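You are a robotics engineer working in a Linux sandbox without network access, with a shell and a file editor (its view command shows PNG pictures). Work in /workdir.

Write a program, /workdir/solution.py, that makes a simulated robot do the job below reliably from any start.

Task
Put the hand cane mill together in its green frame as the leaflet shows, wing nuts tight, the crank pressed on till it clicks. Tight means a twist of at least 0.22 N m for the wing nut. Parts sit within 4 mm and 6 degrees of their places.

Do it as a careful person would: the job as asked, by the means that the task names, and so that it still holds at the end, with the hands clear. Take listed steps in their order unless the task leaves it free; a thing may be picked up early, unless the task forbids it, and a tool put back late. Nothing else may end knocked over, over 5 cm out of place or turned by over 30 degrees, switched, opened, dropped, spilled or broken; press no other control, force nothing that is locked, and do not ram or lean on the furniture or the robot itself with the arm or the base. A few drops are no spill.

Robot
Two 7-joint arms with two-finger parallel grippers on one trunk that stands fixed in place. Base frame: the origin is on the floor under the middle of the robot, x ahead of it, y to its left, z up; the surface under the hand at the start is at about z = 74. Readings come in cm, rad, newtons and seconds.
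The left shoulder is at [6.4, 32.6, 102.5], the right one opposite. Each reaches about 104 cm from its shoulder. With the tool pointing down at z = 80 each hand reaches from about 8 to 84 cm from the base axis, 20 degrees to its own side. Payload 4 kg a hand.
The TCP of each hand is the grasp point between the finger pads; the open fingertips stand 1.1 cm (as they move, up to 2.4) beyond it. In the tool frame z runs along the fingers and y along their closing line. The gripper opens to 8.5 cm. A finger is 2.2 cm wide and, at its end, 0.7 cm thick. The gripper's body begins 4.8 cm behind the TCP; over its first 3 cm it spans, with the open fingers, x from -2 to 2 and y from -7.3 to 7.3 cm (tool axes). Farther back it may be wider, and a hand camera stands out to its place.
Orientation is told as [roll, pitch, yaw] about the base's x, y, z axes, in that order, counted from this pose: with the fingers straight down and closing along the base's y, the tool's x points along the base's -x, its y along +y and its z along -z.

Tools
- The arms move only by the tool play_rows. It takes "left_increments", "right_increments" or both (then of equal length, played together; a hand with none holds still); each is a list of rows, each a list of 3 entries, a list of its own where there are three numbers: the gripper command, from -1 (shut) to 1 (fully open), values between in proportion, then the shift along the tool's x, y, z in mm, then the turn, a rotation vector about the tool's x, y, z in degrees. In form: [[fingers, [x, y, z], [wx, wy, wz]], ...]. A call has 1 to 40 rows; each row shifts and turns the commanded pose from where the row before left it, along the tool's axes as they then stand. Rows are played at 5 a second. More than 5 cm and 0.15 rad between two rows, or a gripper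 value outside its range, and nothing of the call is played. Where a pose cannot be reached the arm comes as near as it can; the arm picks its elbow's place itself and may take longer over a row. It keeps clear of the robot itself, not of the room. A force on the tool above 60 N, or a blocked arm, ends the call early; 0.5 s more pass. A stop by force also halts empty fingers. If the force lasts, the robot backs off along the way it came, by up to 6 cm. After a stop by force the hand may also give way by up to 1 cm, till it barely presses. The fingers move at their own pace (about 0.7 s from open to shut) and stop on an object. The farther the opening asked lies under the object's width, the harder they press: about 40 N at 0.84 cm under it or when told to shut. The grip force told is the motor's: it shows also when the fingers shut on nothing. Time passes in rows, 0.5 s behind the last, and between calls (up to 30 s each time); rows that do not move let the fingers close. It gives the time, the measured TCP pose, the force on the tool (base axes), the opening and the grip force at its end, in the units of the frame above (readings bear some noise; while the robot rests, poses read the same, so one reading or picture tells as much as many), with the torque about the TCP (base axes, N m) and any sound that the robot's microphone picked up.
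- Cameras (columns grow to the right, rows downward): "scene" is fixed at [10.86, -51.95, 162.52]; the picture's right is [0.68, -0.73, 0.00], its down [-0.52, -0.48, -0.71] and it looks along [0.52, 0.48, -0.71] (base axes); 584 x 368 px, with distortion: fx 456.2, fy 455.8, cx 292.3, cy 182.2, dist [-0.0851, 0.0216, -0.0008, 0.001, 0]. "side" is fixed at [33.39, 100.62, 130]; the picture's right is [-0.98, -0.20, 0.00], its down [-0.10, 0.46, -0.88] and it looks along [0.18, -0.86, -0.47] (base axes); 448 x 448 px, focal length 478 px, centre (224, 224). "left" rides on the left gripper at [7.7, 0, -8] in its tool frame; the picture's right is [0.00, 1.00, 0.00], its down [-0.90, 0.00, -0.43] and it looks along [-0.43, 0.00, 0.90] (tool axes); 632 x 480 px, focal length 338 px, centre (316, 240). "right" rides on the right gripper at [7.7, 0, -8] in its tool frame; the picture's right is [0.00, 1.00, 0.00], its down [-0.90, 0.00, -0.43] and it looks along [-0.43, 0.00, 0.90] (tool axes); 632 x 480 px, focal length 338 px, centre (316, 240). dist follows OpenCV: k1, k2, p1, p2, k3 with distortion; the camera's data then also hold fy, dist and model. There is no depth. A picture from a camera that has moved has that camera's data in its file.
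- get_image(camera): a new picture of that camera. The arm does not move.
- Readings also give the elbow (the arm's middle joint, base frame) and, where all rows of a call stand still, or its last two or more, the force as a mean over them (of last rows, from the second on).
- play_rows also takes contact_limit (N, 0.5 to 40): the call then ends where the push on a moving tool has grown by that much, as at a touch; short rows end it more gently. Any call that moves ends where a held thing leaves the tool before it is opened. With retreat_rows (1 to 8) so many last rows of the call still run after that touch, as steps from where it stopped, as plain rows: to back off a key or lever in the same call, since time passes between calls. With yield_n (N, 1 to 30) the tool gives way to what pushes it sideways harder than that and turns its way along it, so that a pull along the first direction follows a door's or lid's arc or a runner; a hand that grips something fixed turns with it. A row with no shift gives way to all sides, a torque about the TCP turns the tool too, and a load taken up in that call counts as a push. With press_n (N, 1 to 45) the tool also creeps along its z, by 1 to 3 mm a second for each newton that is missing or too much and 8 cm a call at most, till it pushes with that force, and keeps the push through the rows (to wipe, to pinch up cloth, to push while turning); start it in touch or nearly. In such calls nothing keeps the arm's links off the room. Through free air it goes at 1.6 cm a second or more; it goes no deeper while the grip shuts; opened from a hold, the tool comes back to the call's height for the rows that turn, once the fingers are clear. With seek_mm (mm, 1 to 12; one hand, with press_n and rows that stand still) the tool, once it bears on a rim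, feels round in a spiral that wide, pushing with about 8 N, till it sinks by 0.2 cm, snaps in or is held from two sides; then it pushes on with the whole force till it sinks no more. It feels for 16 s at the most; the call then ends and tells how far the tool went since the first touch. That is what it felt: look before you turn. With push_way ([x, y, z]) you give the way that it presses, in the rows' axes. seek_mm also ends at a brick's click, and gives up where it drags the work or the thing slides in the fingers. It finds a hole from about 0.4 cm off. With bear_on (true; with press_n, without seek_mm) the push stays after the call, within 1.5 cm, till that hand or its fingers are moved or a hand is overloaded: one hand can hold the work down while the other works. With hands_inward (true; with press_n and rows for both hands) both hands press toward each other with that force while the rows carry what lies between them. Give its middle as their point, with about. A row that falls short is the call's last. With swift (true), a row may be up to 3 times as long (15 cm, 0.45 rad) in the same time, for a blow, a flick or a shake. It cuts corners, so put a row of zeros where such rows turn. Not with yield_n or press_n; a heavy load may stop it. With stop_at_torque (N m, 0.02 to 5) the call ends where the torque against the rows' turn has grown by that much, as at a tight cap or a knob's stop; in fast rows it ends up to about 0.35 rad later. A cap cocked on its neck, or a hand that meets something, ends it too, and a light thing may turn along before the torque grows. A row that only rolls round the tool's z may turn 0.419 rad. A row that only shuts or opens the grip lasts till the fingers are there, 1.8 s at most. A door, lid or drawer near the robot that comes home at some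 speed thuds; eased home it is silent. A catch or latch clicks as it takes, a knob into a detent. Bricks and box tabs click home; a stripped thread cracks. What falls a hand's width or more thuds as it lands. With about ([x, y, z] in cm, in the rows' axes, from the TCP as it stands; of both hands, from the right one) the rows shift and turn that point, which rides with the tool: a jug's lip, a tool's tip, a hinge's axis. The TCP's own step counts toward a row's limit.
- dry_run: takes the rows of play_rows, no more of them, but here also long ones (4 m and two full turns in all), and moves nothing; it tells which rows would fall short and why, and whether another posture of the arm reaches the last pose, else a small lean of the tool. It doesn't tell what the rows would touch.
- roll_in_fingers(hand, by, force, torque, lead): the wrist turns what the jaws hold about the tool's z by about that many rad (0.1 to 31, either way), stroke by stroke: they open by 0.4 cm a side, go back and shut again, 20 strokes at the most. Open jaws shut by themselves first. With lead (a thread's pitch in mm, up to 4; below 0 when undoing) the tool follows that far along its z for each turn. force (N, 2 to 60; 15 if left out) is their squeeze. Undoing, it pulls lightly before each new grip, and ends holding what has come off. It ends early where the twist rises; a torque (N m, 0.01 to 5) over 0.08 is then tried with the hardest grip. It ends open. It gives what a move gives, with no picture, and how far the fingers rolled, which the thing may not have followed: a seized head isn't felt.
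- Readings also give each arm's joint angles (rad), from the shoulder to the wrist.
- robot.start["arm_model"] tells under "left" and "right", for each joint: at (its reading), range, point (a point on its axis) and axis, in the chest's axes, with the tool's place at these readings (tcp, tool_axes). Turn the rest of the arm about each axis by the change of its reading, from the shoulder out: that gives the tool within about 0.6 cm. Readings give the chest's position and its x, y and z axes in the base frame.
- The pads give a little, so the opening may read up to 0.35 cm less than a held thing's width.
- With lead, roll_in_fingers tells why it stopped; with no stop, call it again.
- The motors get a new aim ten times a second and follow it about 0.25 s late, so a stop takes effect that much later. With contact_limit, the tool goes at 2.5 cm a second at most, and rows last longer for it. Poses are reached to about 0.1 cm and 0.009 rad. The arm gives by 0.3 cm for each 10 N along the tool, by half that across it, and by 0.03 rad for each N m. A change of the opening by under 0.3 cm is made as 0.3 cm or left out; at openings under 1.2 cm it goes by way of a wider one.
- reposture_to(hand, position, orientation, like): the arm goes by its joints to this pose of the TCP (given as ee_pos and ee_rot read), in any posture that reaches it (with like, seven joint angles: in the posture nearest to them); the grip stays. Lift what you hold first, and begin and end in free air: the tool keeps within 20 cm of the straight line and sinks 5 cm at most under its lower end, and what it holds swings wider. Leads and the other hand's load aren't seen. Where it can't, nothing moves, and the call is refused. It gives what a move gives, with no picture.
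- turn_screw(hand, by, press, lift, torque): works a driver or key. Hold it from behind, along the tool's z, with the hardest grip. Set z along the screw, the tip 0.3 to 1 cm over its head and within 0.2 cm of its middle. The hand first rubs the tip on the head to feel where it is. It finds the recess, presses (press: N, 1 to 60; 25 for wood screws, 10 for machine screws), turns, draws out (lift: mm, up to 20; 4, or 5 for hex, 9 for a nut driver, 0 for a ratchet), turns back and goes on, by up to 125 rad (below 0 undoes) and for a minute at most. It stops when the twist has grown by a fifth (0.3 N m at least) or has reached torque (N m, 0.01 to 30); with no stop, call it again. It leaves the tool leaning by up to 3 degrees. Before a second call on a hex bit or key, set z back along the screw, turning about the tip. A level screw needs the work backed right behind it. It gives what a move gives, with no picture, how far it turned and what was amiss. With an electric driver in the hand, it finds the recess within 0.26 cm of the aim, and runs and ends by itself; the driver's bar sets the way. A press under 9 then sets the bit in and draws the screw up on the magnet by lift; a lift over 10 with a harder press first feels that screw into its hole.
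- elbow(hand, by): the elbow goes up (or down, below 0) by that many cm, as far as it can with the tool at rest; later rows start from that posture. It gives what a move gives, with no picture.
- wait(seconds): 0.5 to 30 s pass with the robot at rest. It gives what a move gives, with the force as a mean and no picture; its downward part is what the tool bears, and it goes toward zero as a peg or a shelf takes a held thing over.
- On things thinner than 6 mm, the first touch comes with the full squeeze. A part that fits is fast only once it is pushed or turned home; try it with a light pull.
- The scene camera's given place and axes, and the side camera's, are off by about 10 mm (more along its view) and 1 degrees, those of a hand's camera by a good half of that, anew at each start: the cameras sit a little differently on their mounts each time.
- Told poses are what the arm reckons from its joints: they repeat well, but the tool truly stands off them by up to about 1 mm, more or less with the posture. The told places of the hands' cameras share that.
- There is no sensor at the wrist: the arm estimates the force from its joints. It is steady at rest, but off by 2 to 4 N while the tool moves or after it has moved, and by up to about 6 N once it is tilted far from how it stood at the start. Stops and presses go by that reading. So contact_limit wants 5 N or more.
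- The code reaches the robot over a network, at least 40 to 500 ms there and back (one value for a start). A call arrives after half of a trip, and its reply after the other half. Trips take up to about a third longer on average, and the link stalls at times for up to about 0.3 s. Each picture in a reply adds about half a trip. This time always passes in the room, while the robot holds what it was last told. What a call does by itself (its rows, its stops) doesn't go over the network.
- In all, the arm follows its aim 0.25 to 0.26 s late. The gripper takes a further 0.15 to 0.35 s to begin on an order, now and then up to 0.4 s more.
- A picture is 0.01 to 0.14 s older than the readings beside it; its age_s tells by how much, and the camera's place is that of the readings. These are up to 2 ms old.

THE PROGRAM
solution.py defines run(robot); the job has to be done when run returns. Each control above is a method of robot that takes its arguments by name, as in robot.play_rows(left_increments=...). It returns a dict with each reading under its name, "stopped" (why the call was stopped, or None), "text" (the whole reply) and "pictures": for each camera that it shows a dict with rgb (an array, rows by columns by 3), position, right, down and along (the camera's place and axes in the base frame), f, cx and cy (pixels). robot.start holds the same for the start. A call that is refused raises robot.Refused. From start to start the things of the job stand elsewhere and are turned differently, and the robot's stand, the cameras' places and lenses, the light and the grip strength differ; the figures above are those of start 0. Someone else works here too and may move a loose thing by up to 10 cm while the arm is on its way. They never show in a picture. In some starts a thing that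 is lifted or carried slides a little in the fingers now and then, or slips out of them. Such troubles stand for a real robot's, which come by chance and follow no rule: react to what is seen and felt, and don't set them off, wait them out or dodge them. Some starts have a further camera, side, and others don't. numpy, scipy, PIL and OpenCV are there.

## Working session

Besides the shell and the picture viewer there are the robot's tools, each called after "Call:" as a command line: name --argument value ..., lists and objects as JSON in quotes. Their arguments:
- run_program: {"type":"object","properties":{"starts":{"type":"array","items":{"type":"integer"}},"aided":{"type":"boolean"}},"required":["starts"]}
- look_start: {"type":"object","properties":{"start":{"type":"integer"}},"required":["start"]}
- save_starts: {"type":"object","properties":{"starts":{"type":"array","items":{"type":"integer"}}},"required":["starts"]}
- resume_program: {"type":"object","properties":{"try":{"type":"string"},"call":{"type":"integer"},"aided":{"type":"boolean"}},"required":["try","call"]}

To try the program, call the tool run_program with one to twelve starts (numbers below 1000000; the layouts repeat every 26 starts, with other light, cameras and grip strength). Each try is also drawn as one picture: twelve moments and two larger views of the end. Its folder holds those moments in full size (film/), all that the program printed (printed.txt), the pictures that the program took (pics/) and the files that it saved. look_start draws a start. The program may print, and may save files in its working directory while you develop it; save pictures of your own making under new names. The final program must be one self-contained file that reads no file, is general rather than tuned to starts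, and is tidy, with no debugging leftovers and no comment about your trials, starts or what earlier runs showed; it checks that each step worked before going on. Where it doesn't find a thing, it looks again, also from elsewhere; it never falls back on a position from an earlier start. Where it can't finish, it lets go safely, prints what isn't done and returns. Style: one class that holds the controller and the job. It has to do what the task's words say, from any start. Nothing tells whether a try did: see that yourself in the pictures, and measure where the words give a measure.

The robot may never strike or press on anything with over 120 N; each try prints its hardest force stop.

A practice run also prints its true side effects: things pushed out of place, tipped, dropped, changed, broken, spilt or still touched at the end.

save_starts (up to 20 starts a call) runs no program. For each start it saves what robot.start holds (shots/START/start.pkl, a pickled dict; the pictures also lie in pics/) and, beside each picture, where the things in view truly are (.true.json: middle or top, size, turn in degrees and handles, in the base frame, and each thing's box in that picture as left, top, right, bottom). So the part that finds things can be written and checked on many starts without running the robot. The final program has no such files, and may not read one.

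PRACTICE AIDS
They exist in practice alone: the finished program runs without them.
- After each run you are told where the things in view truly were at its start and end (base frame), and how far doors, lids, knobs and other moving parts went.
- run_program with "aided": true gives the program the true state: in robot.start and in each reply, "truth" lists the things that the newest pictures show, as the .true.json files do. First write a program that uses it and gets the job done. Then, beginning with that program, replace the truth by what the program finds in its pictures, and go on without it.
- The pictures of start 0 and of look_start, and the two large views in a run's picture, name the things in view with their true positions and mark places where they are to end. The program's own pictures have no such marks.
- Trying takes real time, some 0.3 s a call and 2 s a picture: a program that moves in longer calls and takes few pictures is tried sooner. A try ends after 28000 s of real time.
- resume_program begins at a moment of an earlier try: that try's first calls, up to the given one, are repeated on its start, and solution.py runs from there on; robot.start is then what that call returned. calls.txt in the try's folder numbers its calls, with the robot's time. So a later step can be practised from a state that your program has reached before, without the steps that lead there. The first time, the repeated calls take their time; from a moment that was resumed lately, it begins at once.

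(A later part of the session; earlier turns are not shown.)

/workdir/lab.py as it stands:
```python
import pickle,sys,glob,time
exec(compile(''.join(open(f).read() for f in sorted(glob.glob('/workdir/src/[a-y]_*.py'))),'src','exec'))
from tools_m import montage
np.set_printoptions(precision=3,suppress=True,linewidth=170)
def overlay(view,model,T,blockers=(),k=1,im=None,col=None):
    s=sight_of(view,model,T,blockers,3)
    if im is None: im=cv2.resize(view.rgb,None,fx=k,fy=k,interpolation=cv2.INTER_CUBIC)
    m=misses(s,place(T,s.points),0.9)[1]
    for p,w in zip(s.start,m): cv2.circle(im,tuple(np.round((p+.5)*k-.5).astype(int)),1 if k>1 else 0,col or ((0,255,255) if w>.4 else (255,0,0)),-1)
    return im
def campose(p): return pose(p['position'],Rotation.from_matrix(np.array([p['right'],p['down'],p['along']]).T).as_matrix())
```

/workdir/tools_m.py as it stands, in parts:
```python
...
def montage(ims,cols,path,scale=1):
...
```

```bash
cd /workdir && cat src/c_shapes.py src/d_see.py
```

```text
# ---------------------------------------------------------------- the shapes of the hand and of the mill

FULL_OPEN = 8.52
STUDS = ((1.9, 5.6), (-1.9, -5.6))


def fingertip(width):
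    """How far the fingertips stand beyond the TCP at an opening."""
    return np.sqrt(5.75 ** 2 - (width / 2 - 0.57) ** 2) - 3.3


@functools.lru_cache(maxsize=64)
def hand_model(width):
    """The hand at an opening, in the tool's axes: as a whole, and its fingers alone."""
    def link(half, *joints):
        return np.vstack([rod(0, at, (-half, 0.6), (half, 0.6), sides=8) for at in joints])

    y, tip = width / 2, fingertip(width)
    swing = np.arctan2(tip + 3.3, y - 0.57) - 0.99
    knuckle, heel = (3.06 + 3.17 * np.cos(swing), -8.35 + 3.17 * np.sin(swing)), (y + 2.55, tip - 5.1)
    fingers = both(1, box((-1.1, 1.1), (y, y + 0.72), (tip - 3.75, tip)),
                   np.r_[box((-0.8, 0.8), (y + 0.7, y + 1.3), (tip - 0.6,)), link(1.3, (y + 0.8, tip - 4.45), heel)],
                   link(1.95, (y + 0.8, tip - 4.45), (1.32, -7.75)), link(1.2, heel, knuckle, (3.06, -8.35)))
    body = [np.r_[box((-2, 2), (-2, 2), (-4.8,)), box((-2, 2), (-3.8, 3.8), (-7.8,))],
            np.r_[box((-2, 2), (-3.8, 3.8), (-7.8,)), rod(2, (0, 0), (-10, 3.9), (-14, 3.9), sides=12)],
            box((6.3, 9.7), (-1.4, 1.4), (-11.5, -7.8)), prism(1, (-1, 1), [(3, -11.5), (3, -13), (8, -12), (7, -10)]),
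            box((3, 8), (-4.6, 4.6), (-16.5, -13.8)), box((-5.6, -3), (-1.7, 1.7), (-11.8, -7.9)),
            rod(2, (0, 0), (-14, 4.6), (-22, 4.6), (-27, 6.5), (-36, 6.5), sides=8)]
    return Record(whole=make_model(fingers + body, step=0.5), fingers=make_model(fingers, step=0.5))


def frame_model():
    cheek = (5.0, 6.2)
    post = np.r_[box((1.1, 2.7), cheek, (6.7, 16.1)), box((1.3, 2.7), (5.2, 6.0), (16.4,))]
    return make_model(
        [box((-9.2, 6.8), (-7.97, 7.97), (0, 0.9)), box((-8.2, -7.8), (-4.3, 4.3), (0.9, 1.43)),
         box((5.4, 5.8), (-4.3, 4.3), (0.9, 1.43)), box((-3.29, 3.29), (6.2, 11.39), (4.4, 5.02))]
        + both(1, box((-8.2, 5.8), (4.3, 4.7), (0.9, 1.43)), box((-1.2, 1.2), (7.97, 10.2), (0, 0.45)),
               prism(1, cheek, [(-5, 0.9), (5, 0.9), (2.7, 6.7), (-2.7, 6.7)]),
               prism(1, cheek, [(-2.7, 7.1), (-2.7, 9.9), (-6.8, 9.9), (-6.8, 9.3)]),
               rod(2, (-4.2, 5.6), (9.9, 0.35), (11.28, 0.35), (11.5, 0.19), sides=16),
               box((-0.62, 0.62), (4.55, 6.65), (6.7, 7.8)),
               *both(0, post, box((0.62, 1.5), (4.55, 6.65), (6.7, 8.41))))
        + both(0, rod(2, (1.9, 10.2), (5.02, 0.35), (6.69, 0.35), (6.91, 0.19), sides=16))
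        + [rod(2, stud, (16.4, 0.29), (18.55, 0.29), sides=16) for stud in STUDS])


def pan_model():
    def corner(a, b):
        return [(a, 0), (a, b - 0.6), (a - 0.18, b - 0.18), (a - 0.6, b), (0, b)]

    outer, inner = corner(6.48, 4.18), corner(6.34, 4.04)
    walls = [prism(2, (0, 3.12), outer[i:i + 2] + inner[i:i + 2]) for i in range(4)]
    return make_model(both(0, *both(1, *walls, prism(2, (0, 0.14), inner + [(0, 0)]))))


def strainer_model():
    return make_model([box((-5.88, 5.88), (-3.59, 3.59), (0, 0.12))]
                      + both(0, box((5.88, 6.03), (-3.59, 3.59), (0, 1.1)), box((5.88, 6.03), (-1.4, 1.4), (1.1, 2.7)))
                      + both(1, box((-6.03, 6.03), (3.59, 3.77), (0, 1.1)), box((-6.03, 6.03), (3.77, 4.43), (0.95, 1.1))))


def roller_model(long):
    collar = [rod(1, (0, 0), (-7.9, 0.87), (-7.3, 0.87))] if long else []
    return make_model([rod(1, (0, 0), (-4.41, 2.03), (4.41, 2.03)), rod(1, (0, 0), (7.21, 2.5), (8.21, 2.5)),
                       rod(1, (0, 0), (-9.5 if long else -6.79, 0.59), (8.42, 0.59), sides=16)] + collar)


def block_model(height, grooves):
    arc = np.linspace(0, np.pi, 7)
    xs, zs = 0.62 * np.cos(arc), 0.62 * np.sin(arc)
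    tops = height - zs * (grooves - 1)
    slices = [prism(1, (-1.05, 1.05), [(xs[k], z[k]) for k in (i, i + 1) for z in (zs, tops)]) for i in range(6)]
    return make_model(slices + both(0, box((0.62, 1.06), (-1.05, 1.05), (0, height)),
                                    *both(1, box((1.06, 1.5), (0.655, 1.05), (0, height)))), step=0.15)


def guard_model():
    return make_model([box((-3.09, 3.09), (-0.27, 0.03), (0, 11.04)), box((-2.81, 2.81), (-2.1, -0.27), (10.76, 11.04)),
                       box((-3.09, 3.09), (0.03, 2.17), (0, 0.43)), box((-0.21, 0.21), (0.03, 1.97), (7.2, 11.0))]
                      + both(0, box((2.81, 3.09), (-2.1, -0.27), (0, 11.04))),
                      both(0, circle(2, 0.43, (1.9, 1.19), 0.43, 16)))


def bridge_model():
    return make_model([box((-2.69, 2.69), (-6.6, 6.6), (0, 0.79)), box((-0.52, 0.52), (-2.12, 2.12), (0.79, 2.47))],
                      [circle(2, 0.79, stud, 0.39, 16) for stud in STUDS])


def chute_model():
    return make_model([box((0.3, 2.85), (-6.59, 6.59), (0, 0.16)), box((-2.81, 0.3), (-2.96, 2.96), (0, 0.16))]
                      + both(1, box((-2.81, 2.85), (2.75, 2.96), (0.16, 2.0))),
                      both(1, circle(2, 0.16, (1.58, 5.6), 0.45, 16)))


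def nut_model():
    wing = prism(1, (-0.15, 0.15), [(0.7, 0.24), (1.3, 0.6), (1.7, 1.5), (1.5, 2.1), (0.9, 2.0), (0.5, 1.1)])
    return make_model([rod(2, (0, 0), (0, 0.85), (1.1, 0.64))] + both(0, wing),
                      [circle(2, 0, (0, 0), 0.42, 16), circle(2, 1.1, (0, 0), 0.34, 16)], step=0.12)


def crank_model():
    return make_model([rod(1, (0, 0), (-2.4, 1.2), (0, 1.2)), box((0, 8.5), (-2.34, -1.75), (-0.66, 0.66)),
                       rod(1, (8.5, 0), (-8.6, 0.89), (-8.2, 1.17), (-2.0, 1.17), (-1.6, 0.89))],
                      [circle(1, 0, (0, 0), 0.76)])


def rest_model():
    """The wooden rest of the rollers; their axes lie at x = +-4.1, z = 3.53."""
    stops = [box((x - 0.21, x + 0.21), (5.1, 6.1), (2.9, 3.7)) for x in (3.05, 5.15)]
    return make_model([box((-6.8, 6.8), (-7, 7), (0, 0.5))] + both(1, box((-6, 6), (5.1, 6.1), (0.5, 2.9)), *both(0, *stops)))


def leaflet_model():
    return make_model([prism(1, (-21.07, 21.07), [(0, 0.4), (0, 0), (15.2, 26.6), (19, 0)])], step=0.7)


# ---------------------------------------------------------------- pictures

def make_view(rgb, focal, centre, **more):
    """A hand camera's picture with the strength and the direction of its edges."""
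    level = cv2.GaussianBlur(np.log(rgb.astype(np.float32) + 40), (0, 0), 0.7)
    dx, dy = (cv2.Scharr(level, -1, *order, scale=1 / 32) for order in ((1, 0), (0, 1)))
    field = np.dstack([(dx * dx - dy * dy).mean(2), (2 * dx * dy).mean(2)])
    strength = np.linalg.norm(field, axis=2) ** 0.5
    return Record(rgb=rgb, focal=focal, centre=np.array(centre) - 0.5, size=np.array(rgb.shape[1::-1]),
                  edges=field / (strength[..., None] + 1e-6),
                  floor=max(2.0 * float(np.percentile(strength, 35)), 0.005), **more)


def pixels_of(view, points):
    """Where points in the camera's axes show."""
    return points[..., :2] / np.maximum(points[..., 2:], 0.5) * view.focal + view.centre


def in_picture(view, points, border=3):
    pixels = pixels_of(view, points)
    return ((pixels > border) & (pixels < view.size - 1 - border)).all(-1) & (points[..., 2] > 1)


def edge_peaks(view, pixels, normals, reach, count=4):
    """Offsets and weights of the strongest edges that cross each normal within reach."""
    if not len(pixels):
        return np.zeros((2, 0, count))
    offsets = np.arange(-reach - 1, reach + 1.01, 0.5)
    grid = (pixels[:, None] + offsets[:, None] * normals[:, None]).astype(np.float32)
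    along = np.c_[-normals[:, 1], normals[:, 0]].astype(np.float32)[:, None]
    field = sum(cv2.remap(view.edges, grid + k * along, None, cv2.INTER_CUBIC) for k in (-1, 0, 1)) / 3
    double = np.c_[normals[:, 0] ** 2 - normals[:, 1] ** 2, 2 * normals[:, 0] * normals[:, 1]]
    profile = np.einsum("nsk,nk->ns", field, double)
    before, here, after = profile[:, :-2], profile[:, 1:-1], profile[:, 2:]
    aligned = here > 0.75 * np.linalg.norm(field, axis=2)[:, 1:-1]
    height = np.where((here > before) & (here >= after) & (here > view.floor) & aligned, here, 0)
    exact = offsets[1:-1] + 0.25 * (after - before) / np.maximum(2 * here - before - after, 1e-6)
    nearby = cv2.dilate(height, np.ones((1, 11)))
    weight = height / (height + 2.5 * view.floor) * (height / (nearby + 1e-6))
    best = np.argsort(-weight, axis=1)[:, :count]
    return np.take_along_axis(exact, best, 1).clip(-99, 99), np.take_along_axis(weight, best, 1)


def sight_of(view, model, T, blockers, reach):
    """The edges of a model at the pose T in the camera, paired with edges of the picture near them."""
    seen = visible(model, inv(T)[:3, 3])
    points = place(T, model.points[seen])
    keep = in_picture(view, points)
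    for other, S, grow in blockers:
        back = inv(S)
        keep[keep] = ~hides(other, place(back, points[keep]), back[:3, 3], grow)
    seen, points = seen[keep], points[keep]
    start = pixels_of(view, points)
    steps = pixels_of(view, points + model.steps[seen] @ T[:3, :3].T) - start
    normals = unit(np.c_[-steps[:, 1], steps[:, 0]])
    offsets, weights = edge_peaks(view, start, normals, reach)
    return Record(view=view, points=model.points[seen], start=start, normals=normals, offsets=offsets,
                  weights=weights, length=np.linalg.norm(steps, axis=1))


def misses(sight, points, spread):
    """Each point's distance from its edge, and how much it counts."""
    gaps = ((pixels_of(sight.view, points) - sight.start) * sight.normals).sum(1)[:, None] - sight.offsets
    likely = sight.weights * np.exp(-0.5 * (gaps / spread) ** 2)
    total = likely.sum(1)
    return (likely * gaps).sum(1) / (total + 1e-9), total / (total + 0.25)


def fit_edges(scene, sigmas, reaches=(10, 5, 3), start=None):
    """Finds the unknowns that lay the models' edges onto those of the pictures.

    scene(x) lists (view, model, its pose in the camera, blockers); sigmas tell how far from zero each
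    unknown may be. Returns the unknowns, and for each entry the matched and the visible edge length.
    """
    sigmas = np.asarray(sigmas, float)
    x = np.zeros(len(sigmas)) if start is None else np.array(start, float)
    for reach in reaches:
        entries = scene(x)
        sights = [sight_of(*entry, reach) for entry in entries]
        poses = np.array([entry[2] for entry in entries])
        rates = np.array([[entry[2] for entry in scene(x + 1e-5 * e)] for e in np.eye(len(x))])
        rates, origin = (rates - poses)[:, :, :3] / 1e-5, x
        for spread in np.geomspace(0.6 * reach, 0.22 * reach, 6):
            normal, pull = np.diag(sigmas ** -2), x / sigmas ** 2
            for k, sight in enumerate(sights):
                extended = np.c_[sight.points, np.ones(len(sight.points))]
                points = extended @ (poses[k, :3] + np.tensordot(x - origin, rates[:, k], 1)).T
                miss, trust = misses(sight, points, spread)
                flat = sight.normals * (sight.view.focal / points[:, 2:])
                slopes = np.c_[flat, -(flat * points[:, :2]).sum(1) / points[:, 2]]
                jacobian = (slopes[:, :, None] * extended[:, None]).reshape(-1, 12) @ rates[:, k].reshape(-1, 12).T
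                weighted = jacobian.T * (trust * sight.length / (8 * max(spread, 0.7) ** 2))
                normal, pull = normal + weighted @ jacobian, pull + weighted @ miss
            x = x - 1.3 * np.linalg.solve(normal, pull)
    support = [(sight.length @ np.minimum(1.3 * misses(sight, place(entry[2], sight.points), 0.9)[1], 1),
                sight.length.sum()) for sight, entry in zip(sights, scene(x))]
    return x, np.array(support)
```

```bash
cd /workdir && cat src/e_find.py src/f_arm.py exp/probe.py exp/e6.py det.py
```

```text
# ---------------------------------------------------------------- searching the table

BINS, SAMPLES = 8, 56


def silhouette(view, model, T):
    """Which pixels a model at the pose T in the camera covers."""
    mask = np.zeros(view.size[::-1], np.uint8)
    for solid in model.solids:
        points = place(T, solid)
        if points[:, 2].max() > 1:
            cv2.fillConvexPoly(mask, cv2.convexHull(pixels_of(view, points).round().astype(np.int32)), 1)
    return mask


def grown(image, radius):
    return cv2.dilate(image, cv2.getStructuringElement(cv2.MORPH_ELLIPSE, (2 * radius + 1, 2 * radius + 1)))


def responses(view, covered, radius):
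    """For each direction and pixel, how surely an edge lies near; nothing where the picture is covered."""
    strength = np.linalg.norm(view.edges, axis=2)
    maps = np.zeros((BINS, view.size[1] + 2, view.size[0] + 2), np.float32)
    for k, angle in enumerate(np.arange(BINS) * 2 * np.pi / BINS):
        along = view.edges @ np.float32([np.cos(angle), np.sin(angle)])
        sure = (along - view.floor).clip(0) / (np.abs(along) + 2 * view.floor) * (along > 0.8 * strength) * ~covered
        near = cv2.GaussianBlur(grown(sure, radius - 1), (0, 0), 0.5 * radius)
        maps[k, 1:-1, 1:-1] = (near - 0.6 * cv2.blur(near, (8 * radius, 8 * radius)) - 0.12) * ~covered
    return maps


def outline_table(model, rest):
    """Edge points and their directions as seen from each height and side, for a model lying at rest."""
    table = np.zeros((7, 24, 2, SAMPLES, 3), np.float32)
    for slope, side in np.ndindex(table.shape[:2]):
        way = place(turn(Z, 15 * side) @ turn(Y, 11 * slope + 4), Z)
        seen = visible(model, place(inv(rest), 35 * way + place(rest, model.middle)))
        steps = model.steps[seen] @ rest[:3, :3].T
        run = np.cumsum(np.linalg.norm(np.cross(steps, way), axis=1))
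        picks = np.searchsorted(run, (np.arange(SAMPLES) + 0.5) / SAMPLES * run[-1])
        table[slope, side] = place(rest, model.points[seen[picks]]), steps[picks]
    return table


def match_outlines(view, maps, table, spots, yaws, height):
    """How well the outlines match at each spot (they lie close together) and yaw (degrees)."""
    back = inv(view.camera).astype(np.float32)
    middle = spots.mean(0)
    way = unit(view.camera[:3, 3] - middle - height * Z)
    slope = int(np.clip(round((np.degrees(np.arccos(way[2])) - 4) / 11), 0, 6))
    sides = np.round((np.degrees(np.arctan2(way[1], way[0])) - yaws) / 15).astype(int) % 24
    turned = back[:3, :3] @ Rotation.from_euler("z", yaws[:, None], degrees=True).as_matrix().astype(np.float32)
    points, steps = np.moveaxis(table[slope, sides] @ turned.transpose(0, 2, 1)[:, None], 1, 0)
    here = points + place(back, middle)
    du, dv = np.moveaxis(pixels_of(view, here + steps) - pixels_of(view, here), -1, 0)
    bins = np.round(np.arctan2(-du, dv) * BINS / np.pi).astype(np.int32) % BINS
    x, y, z = (points[..., k] + place(back, spots.astype(np.float32))[:, k, None, None] for k in range(3))
    scale = np.float32(view.focal) / z.clip(0.5)
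    u, v = ((w * scale + np.float32(centre + 1.5)).clip(0, size + 1).astype(np.int32)
            for w, centre, size in zip((x, y), view.centre, view.size))
    return maps.ravel().take((bins * maps.shape[1] + v) * maps.shape[2] + u).mean(2)


def search(views, covers, kind, lie, low, high, level, count=5):
    """The likeliest poses of a kind of thing in one of its lies, between two corners of the table."""
    step = float(np.clip(kind.model.radius / 7, 0.4, 1.2))
    yaws = np.linspace(0, lie.period, int(np.radians(lie.period) * kind.model.radius / step) + 1, endpoint=False)
    if lie.table is None:
        lie.table = outline_table(kind.model, lie.pose)
    height = place(lie.pose, kind.model.middle)[2]
    middle = np.r_[(np.array(low) + high) / 2, level]
    maps, busy = [], []
    for view, covered in zip(views, covers):
        scale = view.focal / max(min(np.linalg.norm(view.camera[:3, 3] - middle), 38), 15)
        maps.append(responses(view, covered, max(round(0.55 * step * scale), 2)))
        busy.append(grown(np.uint8(maps[-1].max(0)[1:-1, 1:-1] > 0.2), round(0.5 * kind.model.radius * scale)) > 0)
    found = []
    for x, y in itertools.product(*(np.arange(a, b, 8 * step) for a, b in zip(low, high))):
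        spots = box(x + step * np.arange(8), y + step * np.arange(8), (level,))
        votes, seeing = np.zeros(len(spots)), []
        for k, view in enumerate(views):
            points = place(inv(view.camera), spots + height * Z)
            u, v = pixels_of(view, points).astype(int).clip(0, view.size - 1).T
            seen = in_picture(view, points) & ~covers[k][v, u]
            votes += seen * np.where(busy[k][v, u], 1, -2)
            seeing += [k] * int(seen.any())
        spots = spots[votes > 0]
        if len(spots):
            scores = sum(match_outlines(views[k], maps[k], lie.table, spots, yaws, height) for k in seeing)
            for _ in range(2):
                i, j = np.unravel_index(scores.argmax(), scores.shape)
                found.append((scores[i, j] / len(seeing) ** 0.6, pose(spots[i]) @ turn(Z, yaws[j]) @ lie.pose))
                scores[:, np.abs((yaws - yaws[j] + lie.period / 2) % lie.period - lie.period / 2) < 25] = -9
    best = []
    for _, T in sorted(found, key=lambda entry: -entry[0]):
        if len(best) < count and all(d > 2.5 * step or a > 20 for d, a in (apart(T, other) for other in best)):
            best.append(T)
    return best


# ---------------------------------------------------------------- the arms

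DOWN = turn(Y, 180)
MOUNT = pose((7.707, 0, -7.94)) @ turn(Y, -25.52) @ turn(Z, 90)
SWIVELS = np.radians(np.arange(-30, 76, 15))


def make_arm(name, joints, chest):
    """An arm's measures, taken from its model with all joints turned back to zero."""
    T, points, axes = chest, [], []
    for at, point, axis in zip(joints["at"], joints["point"], unit(np.array(joints["axis"]))):
        points.append(place(T, point))
        axes.append(T[:3, :3] @ axis)
        T = T @ pose(point) @ turn(axis, -np.degrees(at)) @ inv(pose(point))
    tool = T @ pose(joints["tcp"], Rotation.from_matrix(np.transpose(joints["tool_axes"])).as_matrix())
    upper, fore, hand = np.diff([points[1][2], points[3][2], points[5][2], tool[2, 3]])
    return Record(name=name, side=np.sign(axes[0][2]), shoulder=np.r_[points[0][:2], points[1][2]], upper=upper,
                  fore=fore, hand=hand, upright=tool[:3, :3], limits=np.array(joints["range"]).T,
                  mount=MOUNT, opening=FULL_OPEN, held=None)


def bend(axes, way):
    """Turns axes about their z and then their y till z points along the way: both angles and the new axes."""
    x, y, z = np.moveaxis(np.einsum("...ji,...j->...i", axes, way), -1, 0)
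    spin, lean = np.arctan2(y, x), np.arccos(z.clip(-1, 1))
    across = np.einsum("...ij,...j->...i", axes, np.stack([-np.sin(spin), np.cos(spin), 0 * x], -1))
    return spin, lean, np.stack([np.cross(across, way), across, way], -1)


def postures(arm, poses):
    """For each pose the joint angles at several places of the elbow and wrist, and how awkward each is."""
    poses = np.asarray(poses)[:, None]
    reach = poses[..., :3, 3] - arm.hand * poses[..., :3, 2] - arm.shoulder
    span, way = np.linalg.norm(reach, axis=-1, keepdims=True), unit(reach)
    along = ((arm.upper ** 2 - arm.fore ** 2 + span ** 2) / (2 * span)).clip(-arm.upper, arm.upper)
    up = unit(Z - way * way[..., 2:])
    outward = np.cos(SWIVELS)[:, None] * up + arm.side * np.sin(SWIVELS)[:, None] * np.cross(way, up)
    elbow = along * way + np.sqrt(arm.upper ** 2 - along ** 2) * outward
    q1, q2, axes = bend(np.eye(3), unit(elbow))
    q3, q4, axes = bend(axes, unit(reach - elbow))
    backward = np.abs(q1) + np.abs(q3) > np.pi
    q1, q2, q3 = q1 + np.pi * backward, np.where(backward, -q2, q2), q3 + np.pi * backward
    q5, q6, axes = bend(axes, poses[..., :3, 2] + 0 * elbow)
    rolled = np.swapaxes(axes, -1, -2) @ poses[..., :3, :3] @ arm.upright.T
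    q7 = np.arctan2(rolled[..., 1, 0], rolled[..., 0, 0])
    angles = np.concatenate([np.stack([q1, q2, -q3, q4, -q5, q6, -q7], -1),
                             np.stack([q1, q2, -q3, q4, np.pi - q5, -q6, np.pi - q7], -1)], 1)
    angles = (angles * np.resize((arm.side, 1), 7) + np.pi) % (2 * np.pi) - np.pi
    margin = np.minimum(angles - arm.limits[0], arm.limits[1] - angles).min(-1)
    stretch = span[..., 0] - arm.upper - arm.fore
    cost = (4 * (0.3 - margin).clip(0) + 3 * (0.45 - np.abs(angles[..., 5])).clip(0) + 0.2 * (stretch + 5).clip(0)
            + 0.5 * np.abs(np.tile(SWIVELS, 2) - 0.45) + 0.2 * np.abs(angles[..., 4]))
    return angles, np.where((margin < 0.05) | (stretch > -1.0), np.inf, cost)


def posture_for(arm, poses, near):
    """The best joint angles at the first pose from which the arm can go on through the others."""
    angles, cost = postures(arm, poses)
    cost = cost.max(0) + 0.15 * np.abs(angles[0] - near).sum(1)
    cost += 5 * (np.abs(np.diff(angles, axis=0)) > 3).any((0, 2))
    return angles[0, cost.argmin()] if np.isfinite(cost.min()) else None


def reaches(arm, poses):
    return np.isfinite(postures(arm, poses)[1].min(1))


def leaning(lean, toward, roll):
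    """A tool that leans from the vertical toward an azimuth; at roll 0 its camera is on that side."""
    return turn(Z, toward) @ turn(Y, 180 - lean) @ turn(Z, 180 + roll)


def sweep(A, B, winding=0):
    """Poses from A to B, short steps apart, with so many further whole turns about the tool's z."""
    axis = np.cross(A[:3, 2], B[:3, 2])
    swing = np.degrees(np.arctan2(np.linalg.norm(axis), A[:3, 2] @ B[:3, 2]))
    left = inv(turn(unit(axis), swing) @ A) @ B
    roll = np.degrees(np.arctan2(left[1, 0], left[0, 0])) + 360 * winding
    count = int(max(apart(A, B)[0] / 3.5, np.hypot(swing, roll) / 7.5)) + 1
    return [pose(A[:3, 3] + share * (B - A)[:3, 3], (turn(unit(axis), share * swing) @ A @ turn(Z, share * roll))[:3, :3])
            for share in np.arange(1, count + 1) / count]

import pickle,time
class Probe:
    def __init__(self, robot):
        self.robot, self.readings = robot, dict(robot.start)
        chest = pose(robot.start["chest position"], np.transpose(robot.start["chest axes"]))
        self.arms = [make_arm(name, robot.start["arm_model"][name], chest) for name in ("left", "right")]
        self.shots=[]
    def call(self, name, **arguments):
        reply = getattr(self.robot, name)(**arguments)
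        self.readings.update(reply)
        return reply
    def tool(self, arm):
        return pose(self.readings[arm.name + "_ee_pos"], Rotation.from_euler("xyz", self.readings[arm.name + "_ee_rot"]).as_matrix()) @ DOWN
    def joints(self,arm): return np.array(self.readings[arm.name+"_joint angles"])
    def rows(self, arm, poses):
        steps=[untwist(inv(a)@b) for a,b in zip([self.tool(arm)]+poses,poses)]
        return [[2*arm.opening/FULL_OPEN-1,(10*s[:3]).tolist(),np.degrees(s[3:]).tolist()] for s in steps]
    def glide(self,arm,poses,**k):
        rows=self.rows(arm,poses)
        for i in range(0,len(rows),40):
            r=self.call("play_rows",**{arm.name+"_increments":rows[i:i+40]},**k)
            if r['stopped']: print('STOP',r['stopped']);break
        return r
    def go(self,arm,T,verbose=False):
        q=posture_for(arm,[T],self.joints(arm))
        if q is None: print('no posture');return
        A=self.tool(arm);w0=np.radians(np.degrees(0))
        paths=[sweep(A,T,w) for w in (0,1,-1)]
        paths.sort(key=len)
        for p in paths[:2]:
            pp=p[::-4][::-1]
            t=time.time();r=self.robot.dry_run(**{arm.name+"_increments":self.rows(arm,pp)})
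            print('dry',len(p),'%.1f'%(time.time()-t),{k:v for k,v in r.items() if k not in('text','pictures','truth')} if verbose else r['text'][:300])
            if 'short' not in r['text'] or 'no row' in r['text'].lower(): break
        self.glide(arm,p)
        Q,c=postures(arm,[T]);k=np.abs(Q[0]-self.joints(arm)).sum(1).argmin()
        print(arm.name,'err',np.round(apart(self.tool(arm),T),2),'q',self.joints(arm),'plan',q.round(2),'sw',np.degrees(np.tile(SWIVELS,2))[k].round(),k//8,'t',self.readings['clock'])
    def snap(self,arm,tag):
        p=dict(self.robot.get_image(camera=arm.name)['pictures'][arm.name]);p.update(tag=tag,cam=arm.name,tool=self.tool(arm),w=self.readings[arm.name+'_gripper_width']);self.shots.append(p)
        return p
def looking(R,target,dist): 
    C=R@MOUNT
    return moved(R,np.array(target)-C[:3,3]-dist*C[:3,2])
def run(robot):
    b=Probe(robot);L,R=b.arms
    def home(a): return looking(leaning(25,0,0),(46,-38*a.side,74),38)
    def go(a,T):
        b.glide(a,sweep(b.tool(a),T));print(a.name,np.round(apart(b.tool(a),T),2),b.joints(a),b.readings['clock'])
    for a in b.arms:
        T=home(a);q=posture_for(a,[T],np.array([0,.3,0,1.5,0,1.5,0]));t=time.time()
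        r=b.call('reposture_to',hand=a.name,position=T[:3,3].tolist(),orientation=Rotation.from_matrix((T@DOWN)[:3,:3]).as_euler('xyz').tolist(),like=q.tolist())
        print('repost',q.round(2),b.joints(a),r['clock'],r['stopped'],time.time()-t)
    for a in b.arms:
        s=-a.side
        b.snap(a,'survey')
        for x,y in ((73,36),(72,8)):
            go(a,looking(leaning(25,0,0),(x,y*s,74),38));b.snap(a,'survey')
        go(a,looking(leaning(55,-20*s,0),(63,0,82),30));b.snap(a,'frame')
        go(a,looking(leaning(15,-20*s,-80*s),(52,6*s,74),38));b.snap(a,'frame')
        if a is L: go(a,home(a))
    pickle.dump(b.shots,open('shots.pkl','wb'))
from lab import *
from tools_m import truth
def lie(model,T,period,z=None):
    pts=place(T,model.corners);c=(pts.min(0)+pts.max(0))/2
    return Record(pose=shift(-c[0],-c[1],-pts[:,2].min() if z is None else z)@T,period=period,table=None)
I=np.eye(4)
K={}
for n,m,T,per,z in (('frame',frame_model(),I,360,None),('leaflet',leaflet_model(),I,360,None),('long',roller_model(True),I,360,3.53),('sroll',roller_model(False),I,360,3.53),('rest',rest_model(),I,180,None),('pan',pan_model(),I,180,None),('strainer',strainer_model(),I,180,None),('guard',guard_model(),I,360,None),('bridge',bridge_model(),I,180,None),('chute',chute_model(),I,360,None),('crank',crank_model(),I,360,None),('tall',block_model(4.68,2),I,180,None),('short',block_model(3.22,1),I,180,None),('nut',nut_model(),turn(X,100),360,None)):
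    K[n]=Record(name=n,model=m,lies=[lie(m,T,per,z)])
H=hand_model(8.5)
NAMES=dict(pan='juice pan',strainer='pulp strainer',sroll='short roller',long='long roller',tall='tall bearing block',short='short bearing block',guard='gear guard',bridge='top bridge',chute='feed chute',nut='wing nut',crank='mill crank',rest='roller rest')
def run(path,s):
    S=pickle.load(open(path,'rb'));t0=time.time()
    V=[make_view(p['rgb'],p['f'],(p['cx'],p['cy']),told=campose(p),camera=campose(p),hand=p['cam'],mount=MOUNT) for p in S]
    def cover(v): return grown(silhouette(v,H.fingers,inv(v.mount)),4)>0
    for h in ('left','right'):
        W=[v for v in V if v.hand==h]
        T=search(W[2:],[cover(v) for v in W[2:]],K['frame'],K['frame'].lies[0],(50,-25),(80,25),74,1)[0]
        def scene(x): return [(v,K['frame'].model,inv(v.told@twist(x[:6]))@T@twist(x[6:]),[(H.fingers,inv(MOUNT@twist(x[:6])),.15)]) for v in W]
        x,sup=fit_edges(scene,[.5]*3+[.01]*3+[1,1,.5,.003,.003,.05],(16,12,8,5,3))
        Tf=T@twist(x[6:]);print(h,x[:3],np.degrees(x[3:6]),untwist(T)[[0,1,5]],'->',Tf[:3,3],np.degrees(untwist(Tf)[3:]),(sup[:,0]/(sup[:,1]+1)).round(2))
        for v in W: v.camera=v.told@twist(x[:6]);v.mount=MOUNT@twist(x[:6])
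    things=[(K['frame'],Tf)];covers=[cover(v)|(grown(silhouette(v,K['frame'].model,inv(v.camera)@Tf),3)>0) for v in V]
    tr=truth(s);print('t',time.time()-t0);out=''
    for n in 'leaflet long sroll rest pan strainer guard bridge chute crank tall tall short short nut nut'.split():
        k=K[n];t=time.time();res=[]
        C=search(V,covers,k,k.lies[0],(28,-66) if n!='leaflet' else (88,-20),(102,62) if n!='leaflet' else (104,25),Tf[2,3],4);t1=time.time()-t
        for T in C:
            c=place(T,k.model.middle)
            def at(x): return pose(c+[x[0],x[1],x[3]])@turn(Z,np.degrees(x[2]))@pose(-c)@T@turn(Z,np.degrees(x[4]))
            W=[v for v in V if in_picture(v,place(inv(v.camera),c),-10)]
            B=[[(H.fingers,inv(v.mount),.15)]+[(o.model,inv(v.camera)@P,.1) for o,P in things] for v in W]
            x,sup=fit_edges(lambda x:[(v,k.model,inv(v.camera)@at(x),b) for v,b in zip(W,B)],[1,1,.2,.03,.2 if n=='nut' else .001],(7,4,3))
            res.append((sup[:,0].sum()/(sup[:,1].sum()+60),at(x),sup[:,1].sum()))
        first=res[0][0];res.sort(key=lambda r:-r[0]);q,T,L=res[0];things.append((k,T))
        covers=[c|(grown(silhouette(v,k.model,inv(v.camera)@T),3)>0) for c,v in zip(covers,V)]
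        c=place(T,k.model.middle);e=min([np.hypot(*(c[:2]-t['centre'][:2])) for t in tr if t['name']==NAMES.get(n)]+[99])
        alt=[r[0] for r in res if apart(r[1],T)[0]>.7 or apart(r[1],T)[1]>15]
        out+='%s e%.2f q%.2f/%.2f%s %.1f+%.1fs | '%(n,e,q,alt[0] if alt else 0,'' if first>q-.02 else '*',t1,time.time()-t-t1)
    print(out)
    return V,things
if __name__=='__main__':
  for s in map(int,sys.argv[1:]):
    V,things=run(f'runs/009_start{s}/shots.pkl',s)
    ims=[]
    for v in V:
        im=v.rgb.copy()
        for k,T in things: overlay(v,k.model,inv(v.camera)@T,[(H.fingers,inv(v.mount),.1)],im=im)
        ims.append(im)
    montage([ims[i] for i in (0,1,2,4,5,6,7,8,9)],3,'tmp/a.png')
```

View /workdir/start0/pics/000_scene.png

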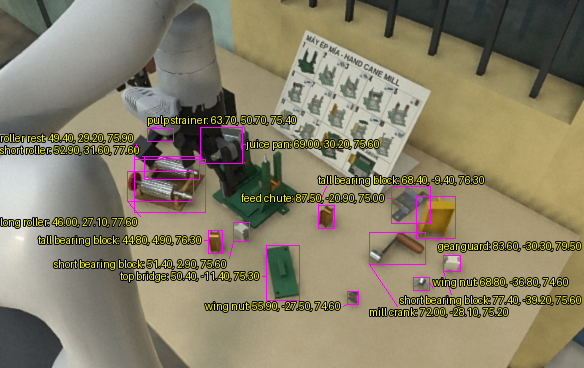

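```bash
cd /workdir && ls start0/pics shots/0 shots/0/pics tmp runs | head -120; cat tools_m.py; python - <<'E'
import json,glob
f=glob.glob('shots/0/pics/*scene*.true.json')[0]
for t in json.load(open(f)) if isinstance(json.load(open(f)),list) else json.load(open(f)).items(): print(t)
E
```

```text
runs:
003_start1
004_start0
005_start1
006_start1
007_start1
008_start1
009_start11
009_start14
009_start16
009_start2
009_start4
009_start9

shots/0:
pics
start.pkl

shots/0/pics:
000_left.json
000_left.png
000_left.true.json
000_right.json
000_right.png
000_right.true.json
000_scene.json
000_scene.png
000_scene.true.json
000_side.json
000_side.png
000_side.true.json

start0/pics:
000_left.json
000_left.png
000_right.json
000_right.png
000_scene.json
000_scene.png
000_side.json
000_side.png

tmp:
T5.pkl
V.pkl
a.png
b.png
det.py
frame.pkl
he1.npy
parts.pkl
parts2.pkl
top.py
import pickle,numpy as np,cv2,json,glob
def start(s): return pickle.load(open(f'/workdir/shots/{s}/start.pkl','rb'))
def truth(s):
    th={}
    for f in glob.glob(f'/workdir/shots/{s}/pics/*.true.json'):
        for t in json.load(open(f))['things']:
            th[(t['name'],tuple(t['centre']))]=t
    return list(th.values())
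def montage(ims,cols,path,scale=1):
    h=max(i.shape[0] for i in ims);w=max(i.shape[1] for i in ims)
    rows=(len(ims)+cols-1)//cols
    M=np.zeros((rows*h,cols*w,3),np.uint8)
    for k,i in enumerate(ims):
        if i.ndim==2: i=np.dstack([i]*3)
        M[k//cols*h:k//cols*h+i.shape[0],k%cols*w:k%cols*w+i.shape[1]]=i
    if scale!=1: M=cv2.resize(M,None,fx=scale,fy=scale,interpolation=cv2.INTER_AREA if scale<1 else cv2.INTER_CUBIC)
    cv2.imwrite(path,M[...,::-1])
('time_s', 0.0)
('things', [{'name': 'juice pan', 'centre': [69.0, 30.2, 75.6], 'size': [8.4, 13.0, 3.2], 'yaw': -62.0, 'tilt': 0, 'foot_top_z': [74.0, 77.2], 'box': [200, 127, 242, 163]}, {'name': 'pulp strainer', 'centre': [63.7, 50.7, 75.4], 'size': [8.8, 12.1, 2.8], 'yaw': -47.0, 'tilt': 0, 'foot_top_z': [74.0, 76.8], 'box': [147, 128, 173, 141]}, {'name': 'short roller', 'centre': [52.9, 31.6, 77.6], 'size': [4.6, 4.6, 15.2], 'yaw': -157.0, 'tilt': 90, 'foot_top_z': [75.1, 80.1], 'box': [144, 156, 199, 179]}, {'name': 'long roller', 'centre': [46.0, 27.1, 77.6], 'size': [4.6, 4.6, 18.0], 'yaw': -157.0, 'tilt': 90, 'foot_top_z': [75.1, 80.1], 'box': [127, 171, 193, 201]}, {'name': 'tall bearing block', 'centre': [44.8, 4.9, 76.3], 'size': [2.1, 3.0, 4.7], 'yaw': -50.0, 'tilt': 0, 'foot_top_z': [74.0, 78.7], 'box': [208, 230, 222, 253]}, {'name': 'short bearing block', 'centre': [51.4, 2.9, 75.6], 'size': [2.1, 3.0, 3.2], 'yaw': -178.0, 'tilt': 0, 'foot_top_z': [74.0, 77.2], 'box': [233, 222, 249, 241]}, {'name': 'tall bearing block', 'centre': [68.4, -9.4, 76.3], 'size': [2.1, 3.0, 4.7], 'yaw': -86.0, 'tilt': 0, 'foot_top_z': [74.0, 78.7], 'box': [318, 205, 334, 228]}, {'name': 'short bearing block', 'centre': [77.4, -39.2, 75.6], 'size': [2.1, 3.0, 3.2], 'yaw': 34.0, 'tilt': 0, 'foot_top_z': [74.0, 77.2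], 'box': [443, 255, 460, 271]}, {'name': 'gear guard', 'centre': [83.6, -30.3, 79.5], 'size': [4.3, 6.2, 11.1], 'yaw': -138.0, 'tilt': 0, 'foot_top_z': [74.0, 85.1], 'box': [416, 196, 455, 238]}, {'name': 'top bridge', 'centre': [50.4, -11.4, 75.3], 'size': [13.2, 5.4, 2.6], 'yaw': 53.0, 'tilt': 0, 'foot_top_z': [74.0, 76.6], 'box': [266, 245, 299, 300]}, {'name': 'feed chute', 'centre': [87.5, -20.9, 75.0], 'size': [13.2, 5.7, 2.1], 'yaw': 174.0, 'tilt': 0, 'foot_top_z': [74.0, 76.1], 'box': [391, 186, 430, 223]}, {'name': 'wing nut', 'centre': [68.8, -36.8, 74.6], 'size': [3.4, 1.7, 2.1], 'yaw': -76.0, 'tilt': 100, 'foot_top_z': [73.3, 76.0], 'box': [413, 277, 429, 290]}, {'name': 'wing nut', 'centre': [55.9, -27.5, 74.6], 'size': [3.4, 1.7, 2.1], 'yaw': 33.0, 'tilt': 100, 'foot_top_z': [73.3, 76.0], 'box': [347, 291, 358, 304]}, {'name': 'mill crank', 'centre': [72.0, -28.1, 75.2], 'size': [10.9, 2.4, 8.6], 'yaw': 1.0, 'tilt': 90, 'foot_top_z': [74.0, 76.4], 'box': [369, 232, 425, 264]}, {'name': 'roller rest', 'centre': [49.4, 29.2, 75.9], 'size': [14.0, 13.6, 3.8], 'yaw': -67.0, 'tilt': 0, 'foot_top_z': [74.0, 77.8], 'box': [134, 159, 205, 212]}])
```

```bash
cd /workdir && for d in runs/00[3-8]*; do echo $d $(ls $d) $(ls $d/pics | wc -l); done; ls runs/003_start1/pics runs/004_start0/pics | head -60; cat exp/e1.py exp/e2.py | head -50
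```

```text
runs/003_start1 pics 8
runs/004_start0 calls.txt film film.png pics printed.txt shots.pkl solution.py 22
runs/005_start1 calls.txt film film.png pics printed.txt shots.pkl solution.py 88
runs/006_start1 calls.txt film film.png pics printed.txt shots.pkl solution.py 156
runs/007_start1 calls.txt film film.png pics printed.txt shots.pkl solution.py 66
runs/008_start1 calls.txt film film.png pics printed.txt shots.pkl solution.py 48
runs/003_start1/pics:
000_left.json
000_left.png
000_right.json
000_right.png
000_scene.json
000_scene.png
000_side.json
000_side.png

runs/004_start0/pics:
000_left.json
000_left.png
000_right.json
000_right.png
000_scene.json
000_scene.png
000_side.json
000_side.png
001_right.json
001_right.png
006_right.json
006_right.png
008_right.json
008_right.png
010_right.json
010_right.png
013_right.json
013_right.png
015_right.json
015_right.png
017_right.json
017_right.png
def run(robot):
    b=B(robot)
    print(robot.start['text'])
    o=robot.get_image(camera='right'); print({k:(v if k!='pictures' else list(v)) for k,v in o.items()})
    b.go('left',[42,42,110],deg(0,0,0))
    h='right'
    R=deg(0,-35,0)
    n=np.array([-0.93,0,0.37])
    b.go(h,[55,-5,112],R)
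    print(b.last['text'], list(b.last['pictures']) if b.last.get('pictures') else None)
    for z,ys in((97,(-4,7,18)),(88,(18,7,-4))):
        for y in ys:
            x=87+(z-74)*0.39
            along=R@np.array([-0.43,0,0.9])
            cam=np.array([x,y,z])-along*19
            b.go(h,cam-R@CAMP,R); b.snap(h)
    b.go(h,[60,-5,112],R)
    b.save()
def plan():
    F=[65,0,82]
    L=lambda y,z:[86+(z-74)*0.39,y,z]
    fr=[(F,26,0,65),(F,25,0,45),(F,25,0,30),(F,24,0,15),(F,27,-30,20),(F,27,-30,35),(F,24,-30,60),(F,24,-60,55),(F,27,-60,35),(F,28,-90,25),(F,25,-90,50),(F,24,-90,70),(F,26,-115,42),(F,27,-115,30),(F,25,-90,60),(F,23,0,74),(F,26,0,65)]
    left=fr+[(F,30,0,60),(L(20,96),19,-10,25),(L(20,88),19,-10,30),(L(22,80),16,-10,40),(L(14,80),16,-15,40),(L(14,90),19,-15,40),(F,35,0,65)]
    right=[(a,b,-c,d) for a,b,c,d in fr]+[(F,30,0,60),(L(2,89),20,20,30),(L(3,80),17,20,40),(L(-8,80),16,10,40),(L(-8,90),19,10,40),(F,35,0,65)]
    return left,right
def run(robot):
    b=mk(robot)
    left,right=plan()
    b.go('right',[40,-40,110],deg(0,0,0))
    for v in left:
        p,R=view(*v)
        if goto(b,'left',p,R): b.snap('left',v)
    goto(b,'left',np.array([40,45,110.]),deg(0,0,-30))
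    for v in right:
        p,R=view(*v)
        if goto(b,'right',p,R): b.snap('right',v)
    b.save()
```

```bash
cd /workdir && python - <<'E'
from lab import *
S=pickle.load(open('runs/005_start1/shots.pkl','rb'))
print(len(S))
for i,p in enumerate(S): print(i,p.get('cam'),p.get('tag'))
S4=pickle.load(open('runs/004_start0/shots.pkl','rb'))
montage([p['rgb'] for p in S4[-6:]],3,'tmp/a.png')
E
```

```text
40
0 left ([65, 0, 82], 26, 0, 65)
1 left ([65, 0, 82], 25, 0, 45)
2 left ([65, 0, 82], 25, 0, 30)
3 left ([65, 0, 82], 24, 0, 15)
4 left ([65, 0, 82], 27, -30, 20)
5 left ([65, 0, 82], 27, -30, 35)
6 left ([65, 0, 82], 24, -30, 60)
7 left ([65, 0, 82], 24, -60, 55)
8 left ([65, 0, 82], 27, -60, 35)
9 left ([65, 0, 82], 28, -90, 25)
10 left ([65, 0, 82], 25, -90, 50)
11 left ([65, 0, 82], 24, -90, 70)
12 left ([65, 0, 82], 26, -115, 42)
13 left ([65, 0, 82], 25, -90, 60)
14 left ([65, 0, 82], 26, 0, 65)
15 left ([65, 0, 82], 30, 0, 60)
16 left ([94.58, 20, 96], 19, -10, 25)
17 left ([91.46, 20, 88], 19, -10, 30)
18 left ([88.34, 22, 80], 16, -10, 40)
19 left ([88.34, 14, 80], 16, -15, 40)
20 left ([65, 0, 82], 35, 0, 65)
21 right ([65, 0, 82], 26, 0, 65)
22 right ([65, 0, 82], 25, 0, 45)
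23 right ([65, 0, 82], 25, 0, 30)
24 right ([65, 0, 82], 24, 0, 15)
25 right ([65, 0, 82], 27, 30, 20)
26 right ([65, 0, 82], 27, 30, 35)
27 right ([65, 0, 82], 24, 30, 60)
28 right ([65, 0, 82], 24, 60, 55)
29 right ([65, 0, 82], 27, 60, 35)
30 right ([65, 0, 82], 28, 90, 25)
31 right ([65, 0, 82], 25, 90, 50)
32 right ([65, 0, 82], 24, 90, 70)
33 right ([65, 0, 82], 26, 115, 42)
34 right ([65, 0, 82], 25, 90, 60)
35 right ([65, 0, 82], 26, 0, 65)
36 right ([65, 0, 82], 30, 0, 60)
37 right ([91.85, 2, 89], 20, 20, 30)
38 right ([88.34, -8, 80], 16, 10, 40)
39 right ([65, 0, 82], 35, 0, 65)
```

View /workdir/tmp/a.png

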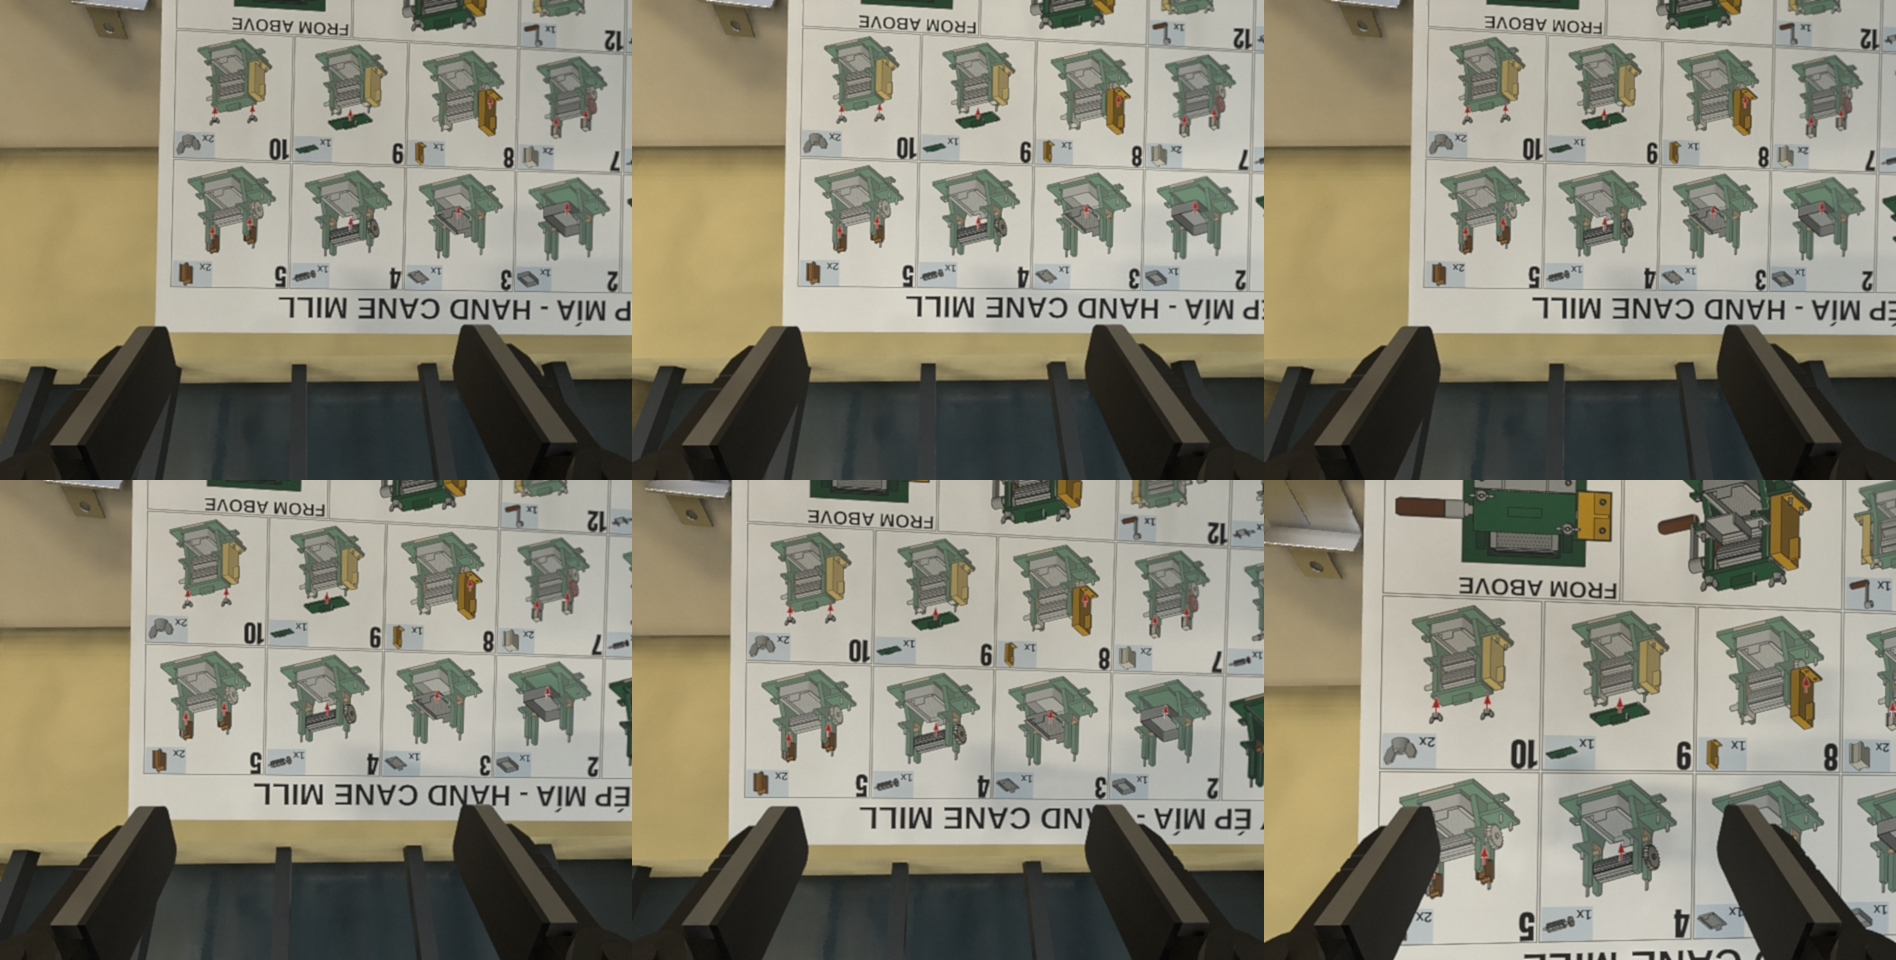

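```bash
cd /workdir && python - <<'E'
from lab import *
S=pickle.load(open('runs/005_start1/shots.pkl','rb'))
montage([S[i]['rgb'][::-1,::-1] for i in (19,38,18)]+[S[i]['rgb'][::-1,::-1] for i in (5,26,31)],3,'tmp/a.png')
E
```

```text
(no output)
```

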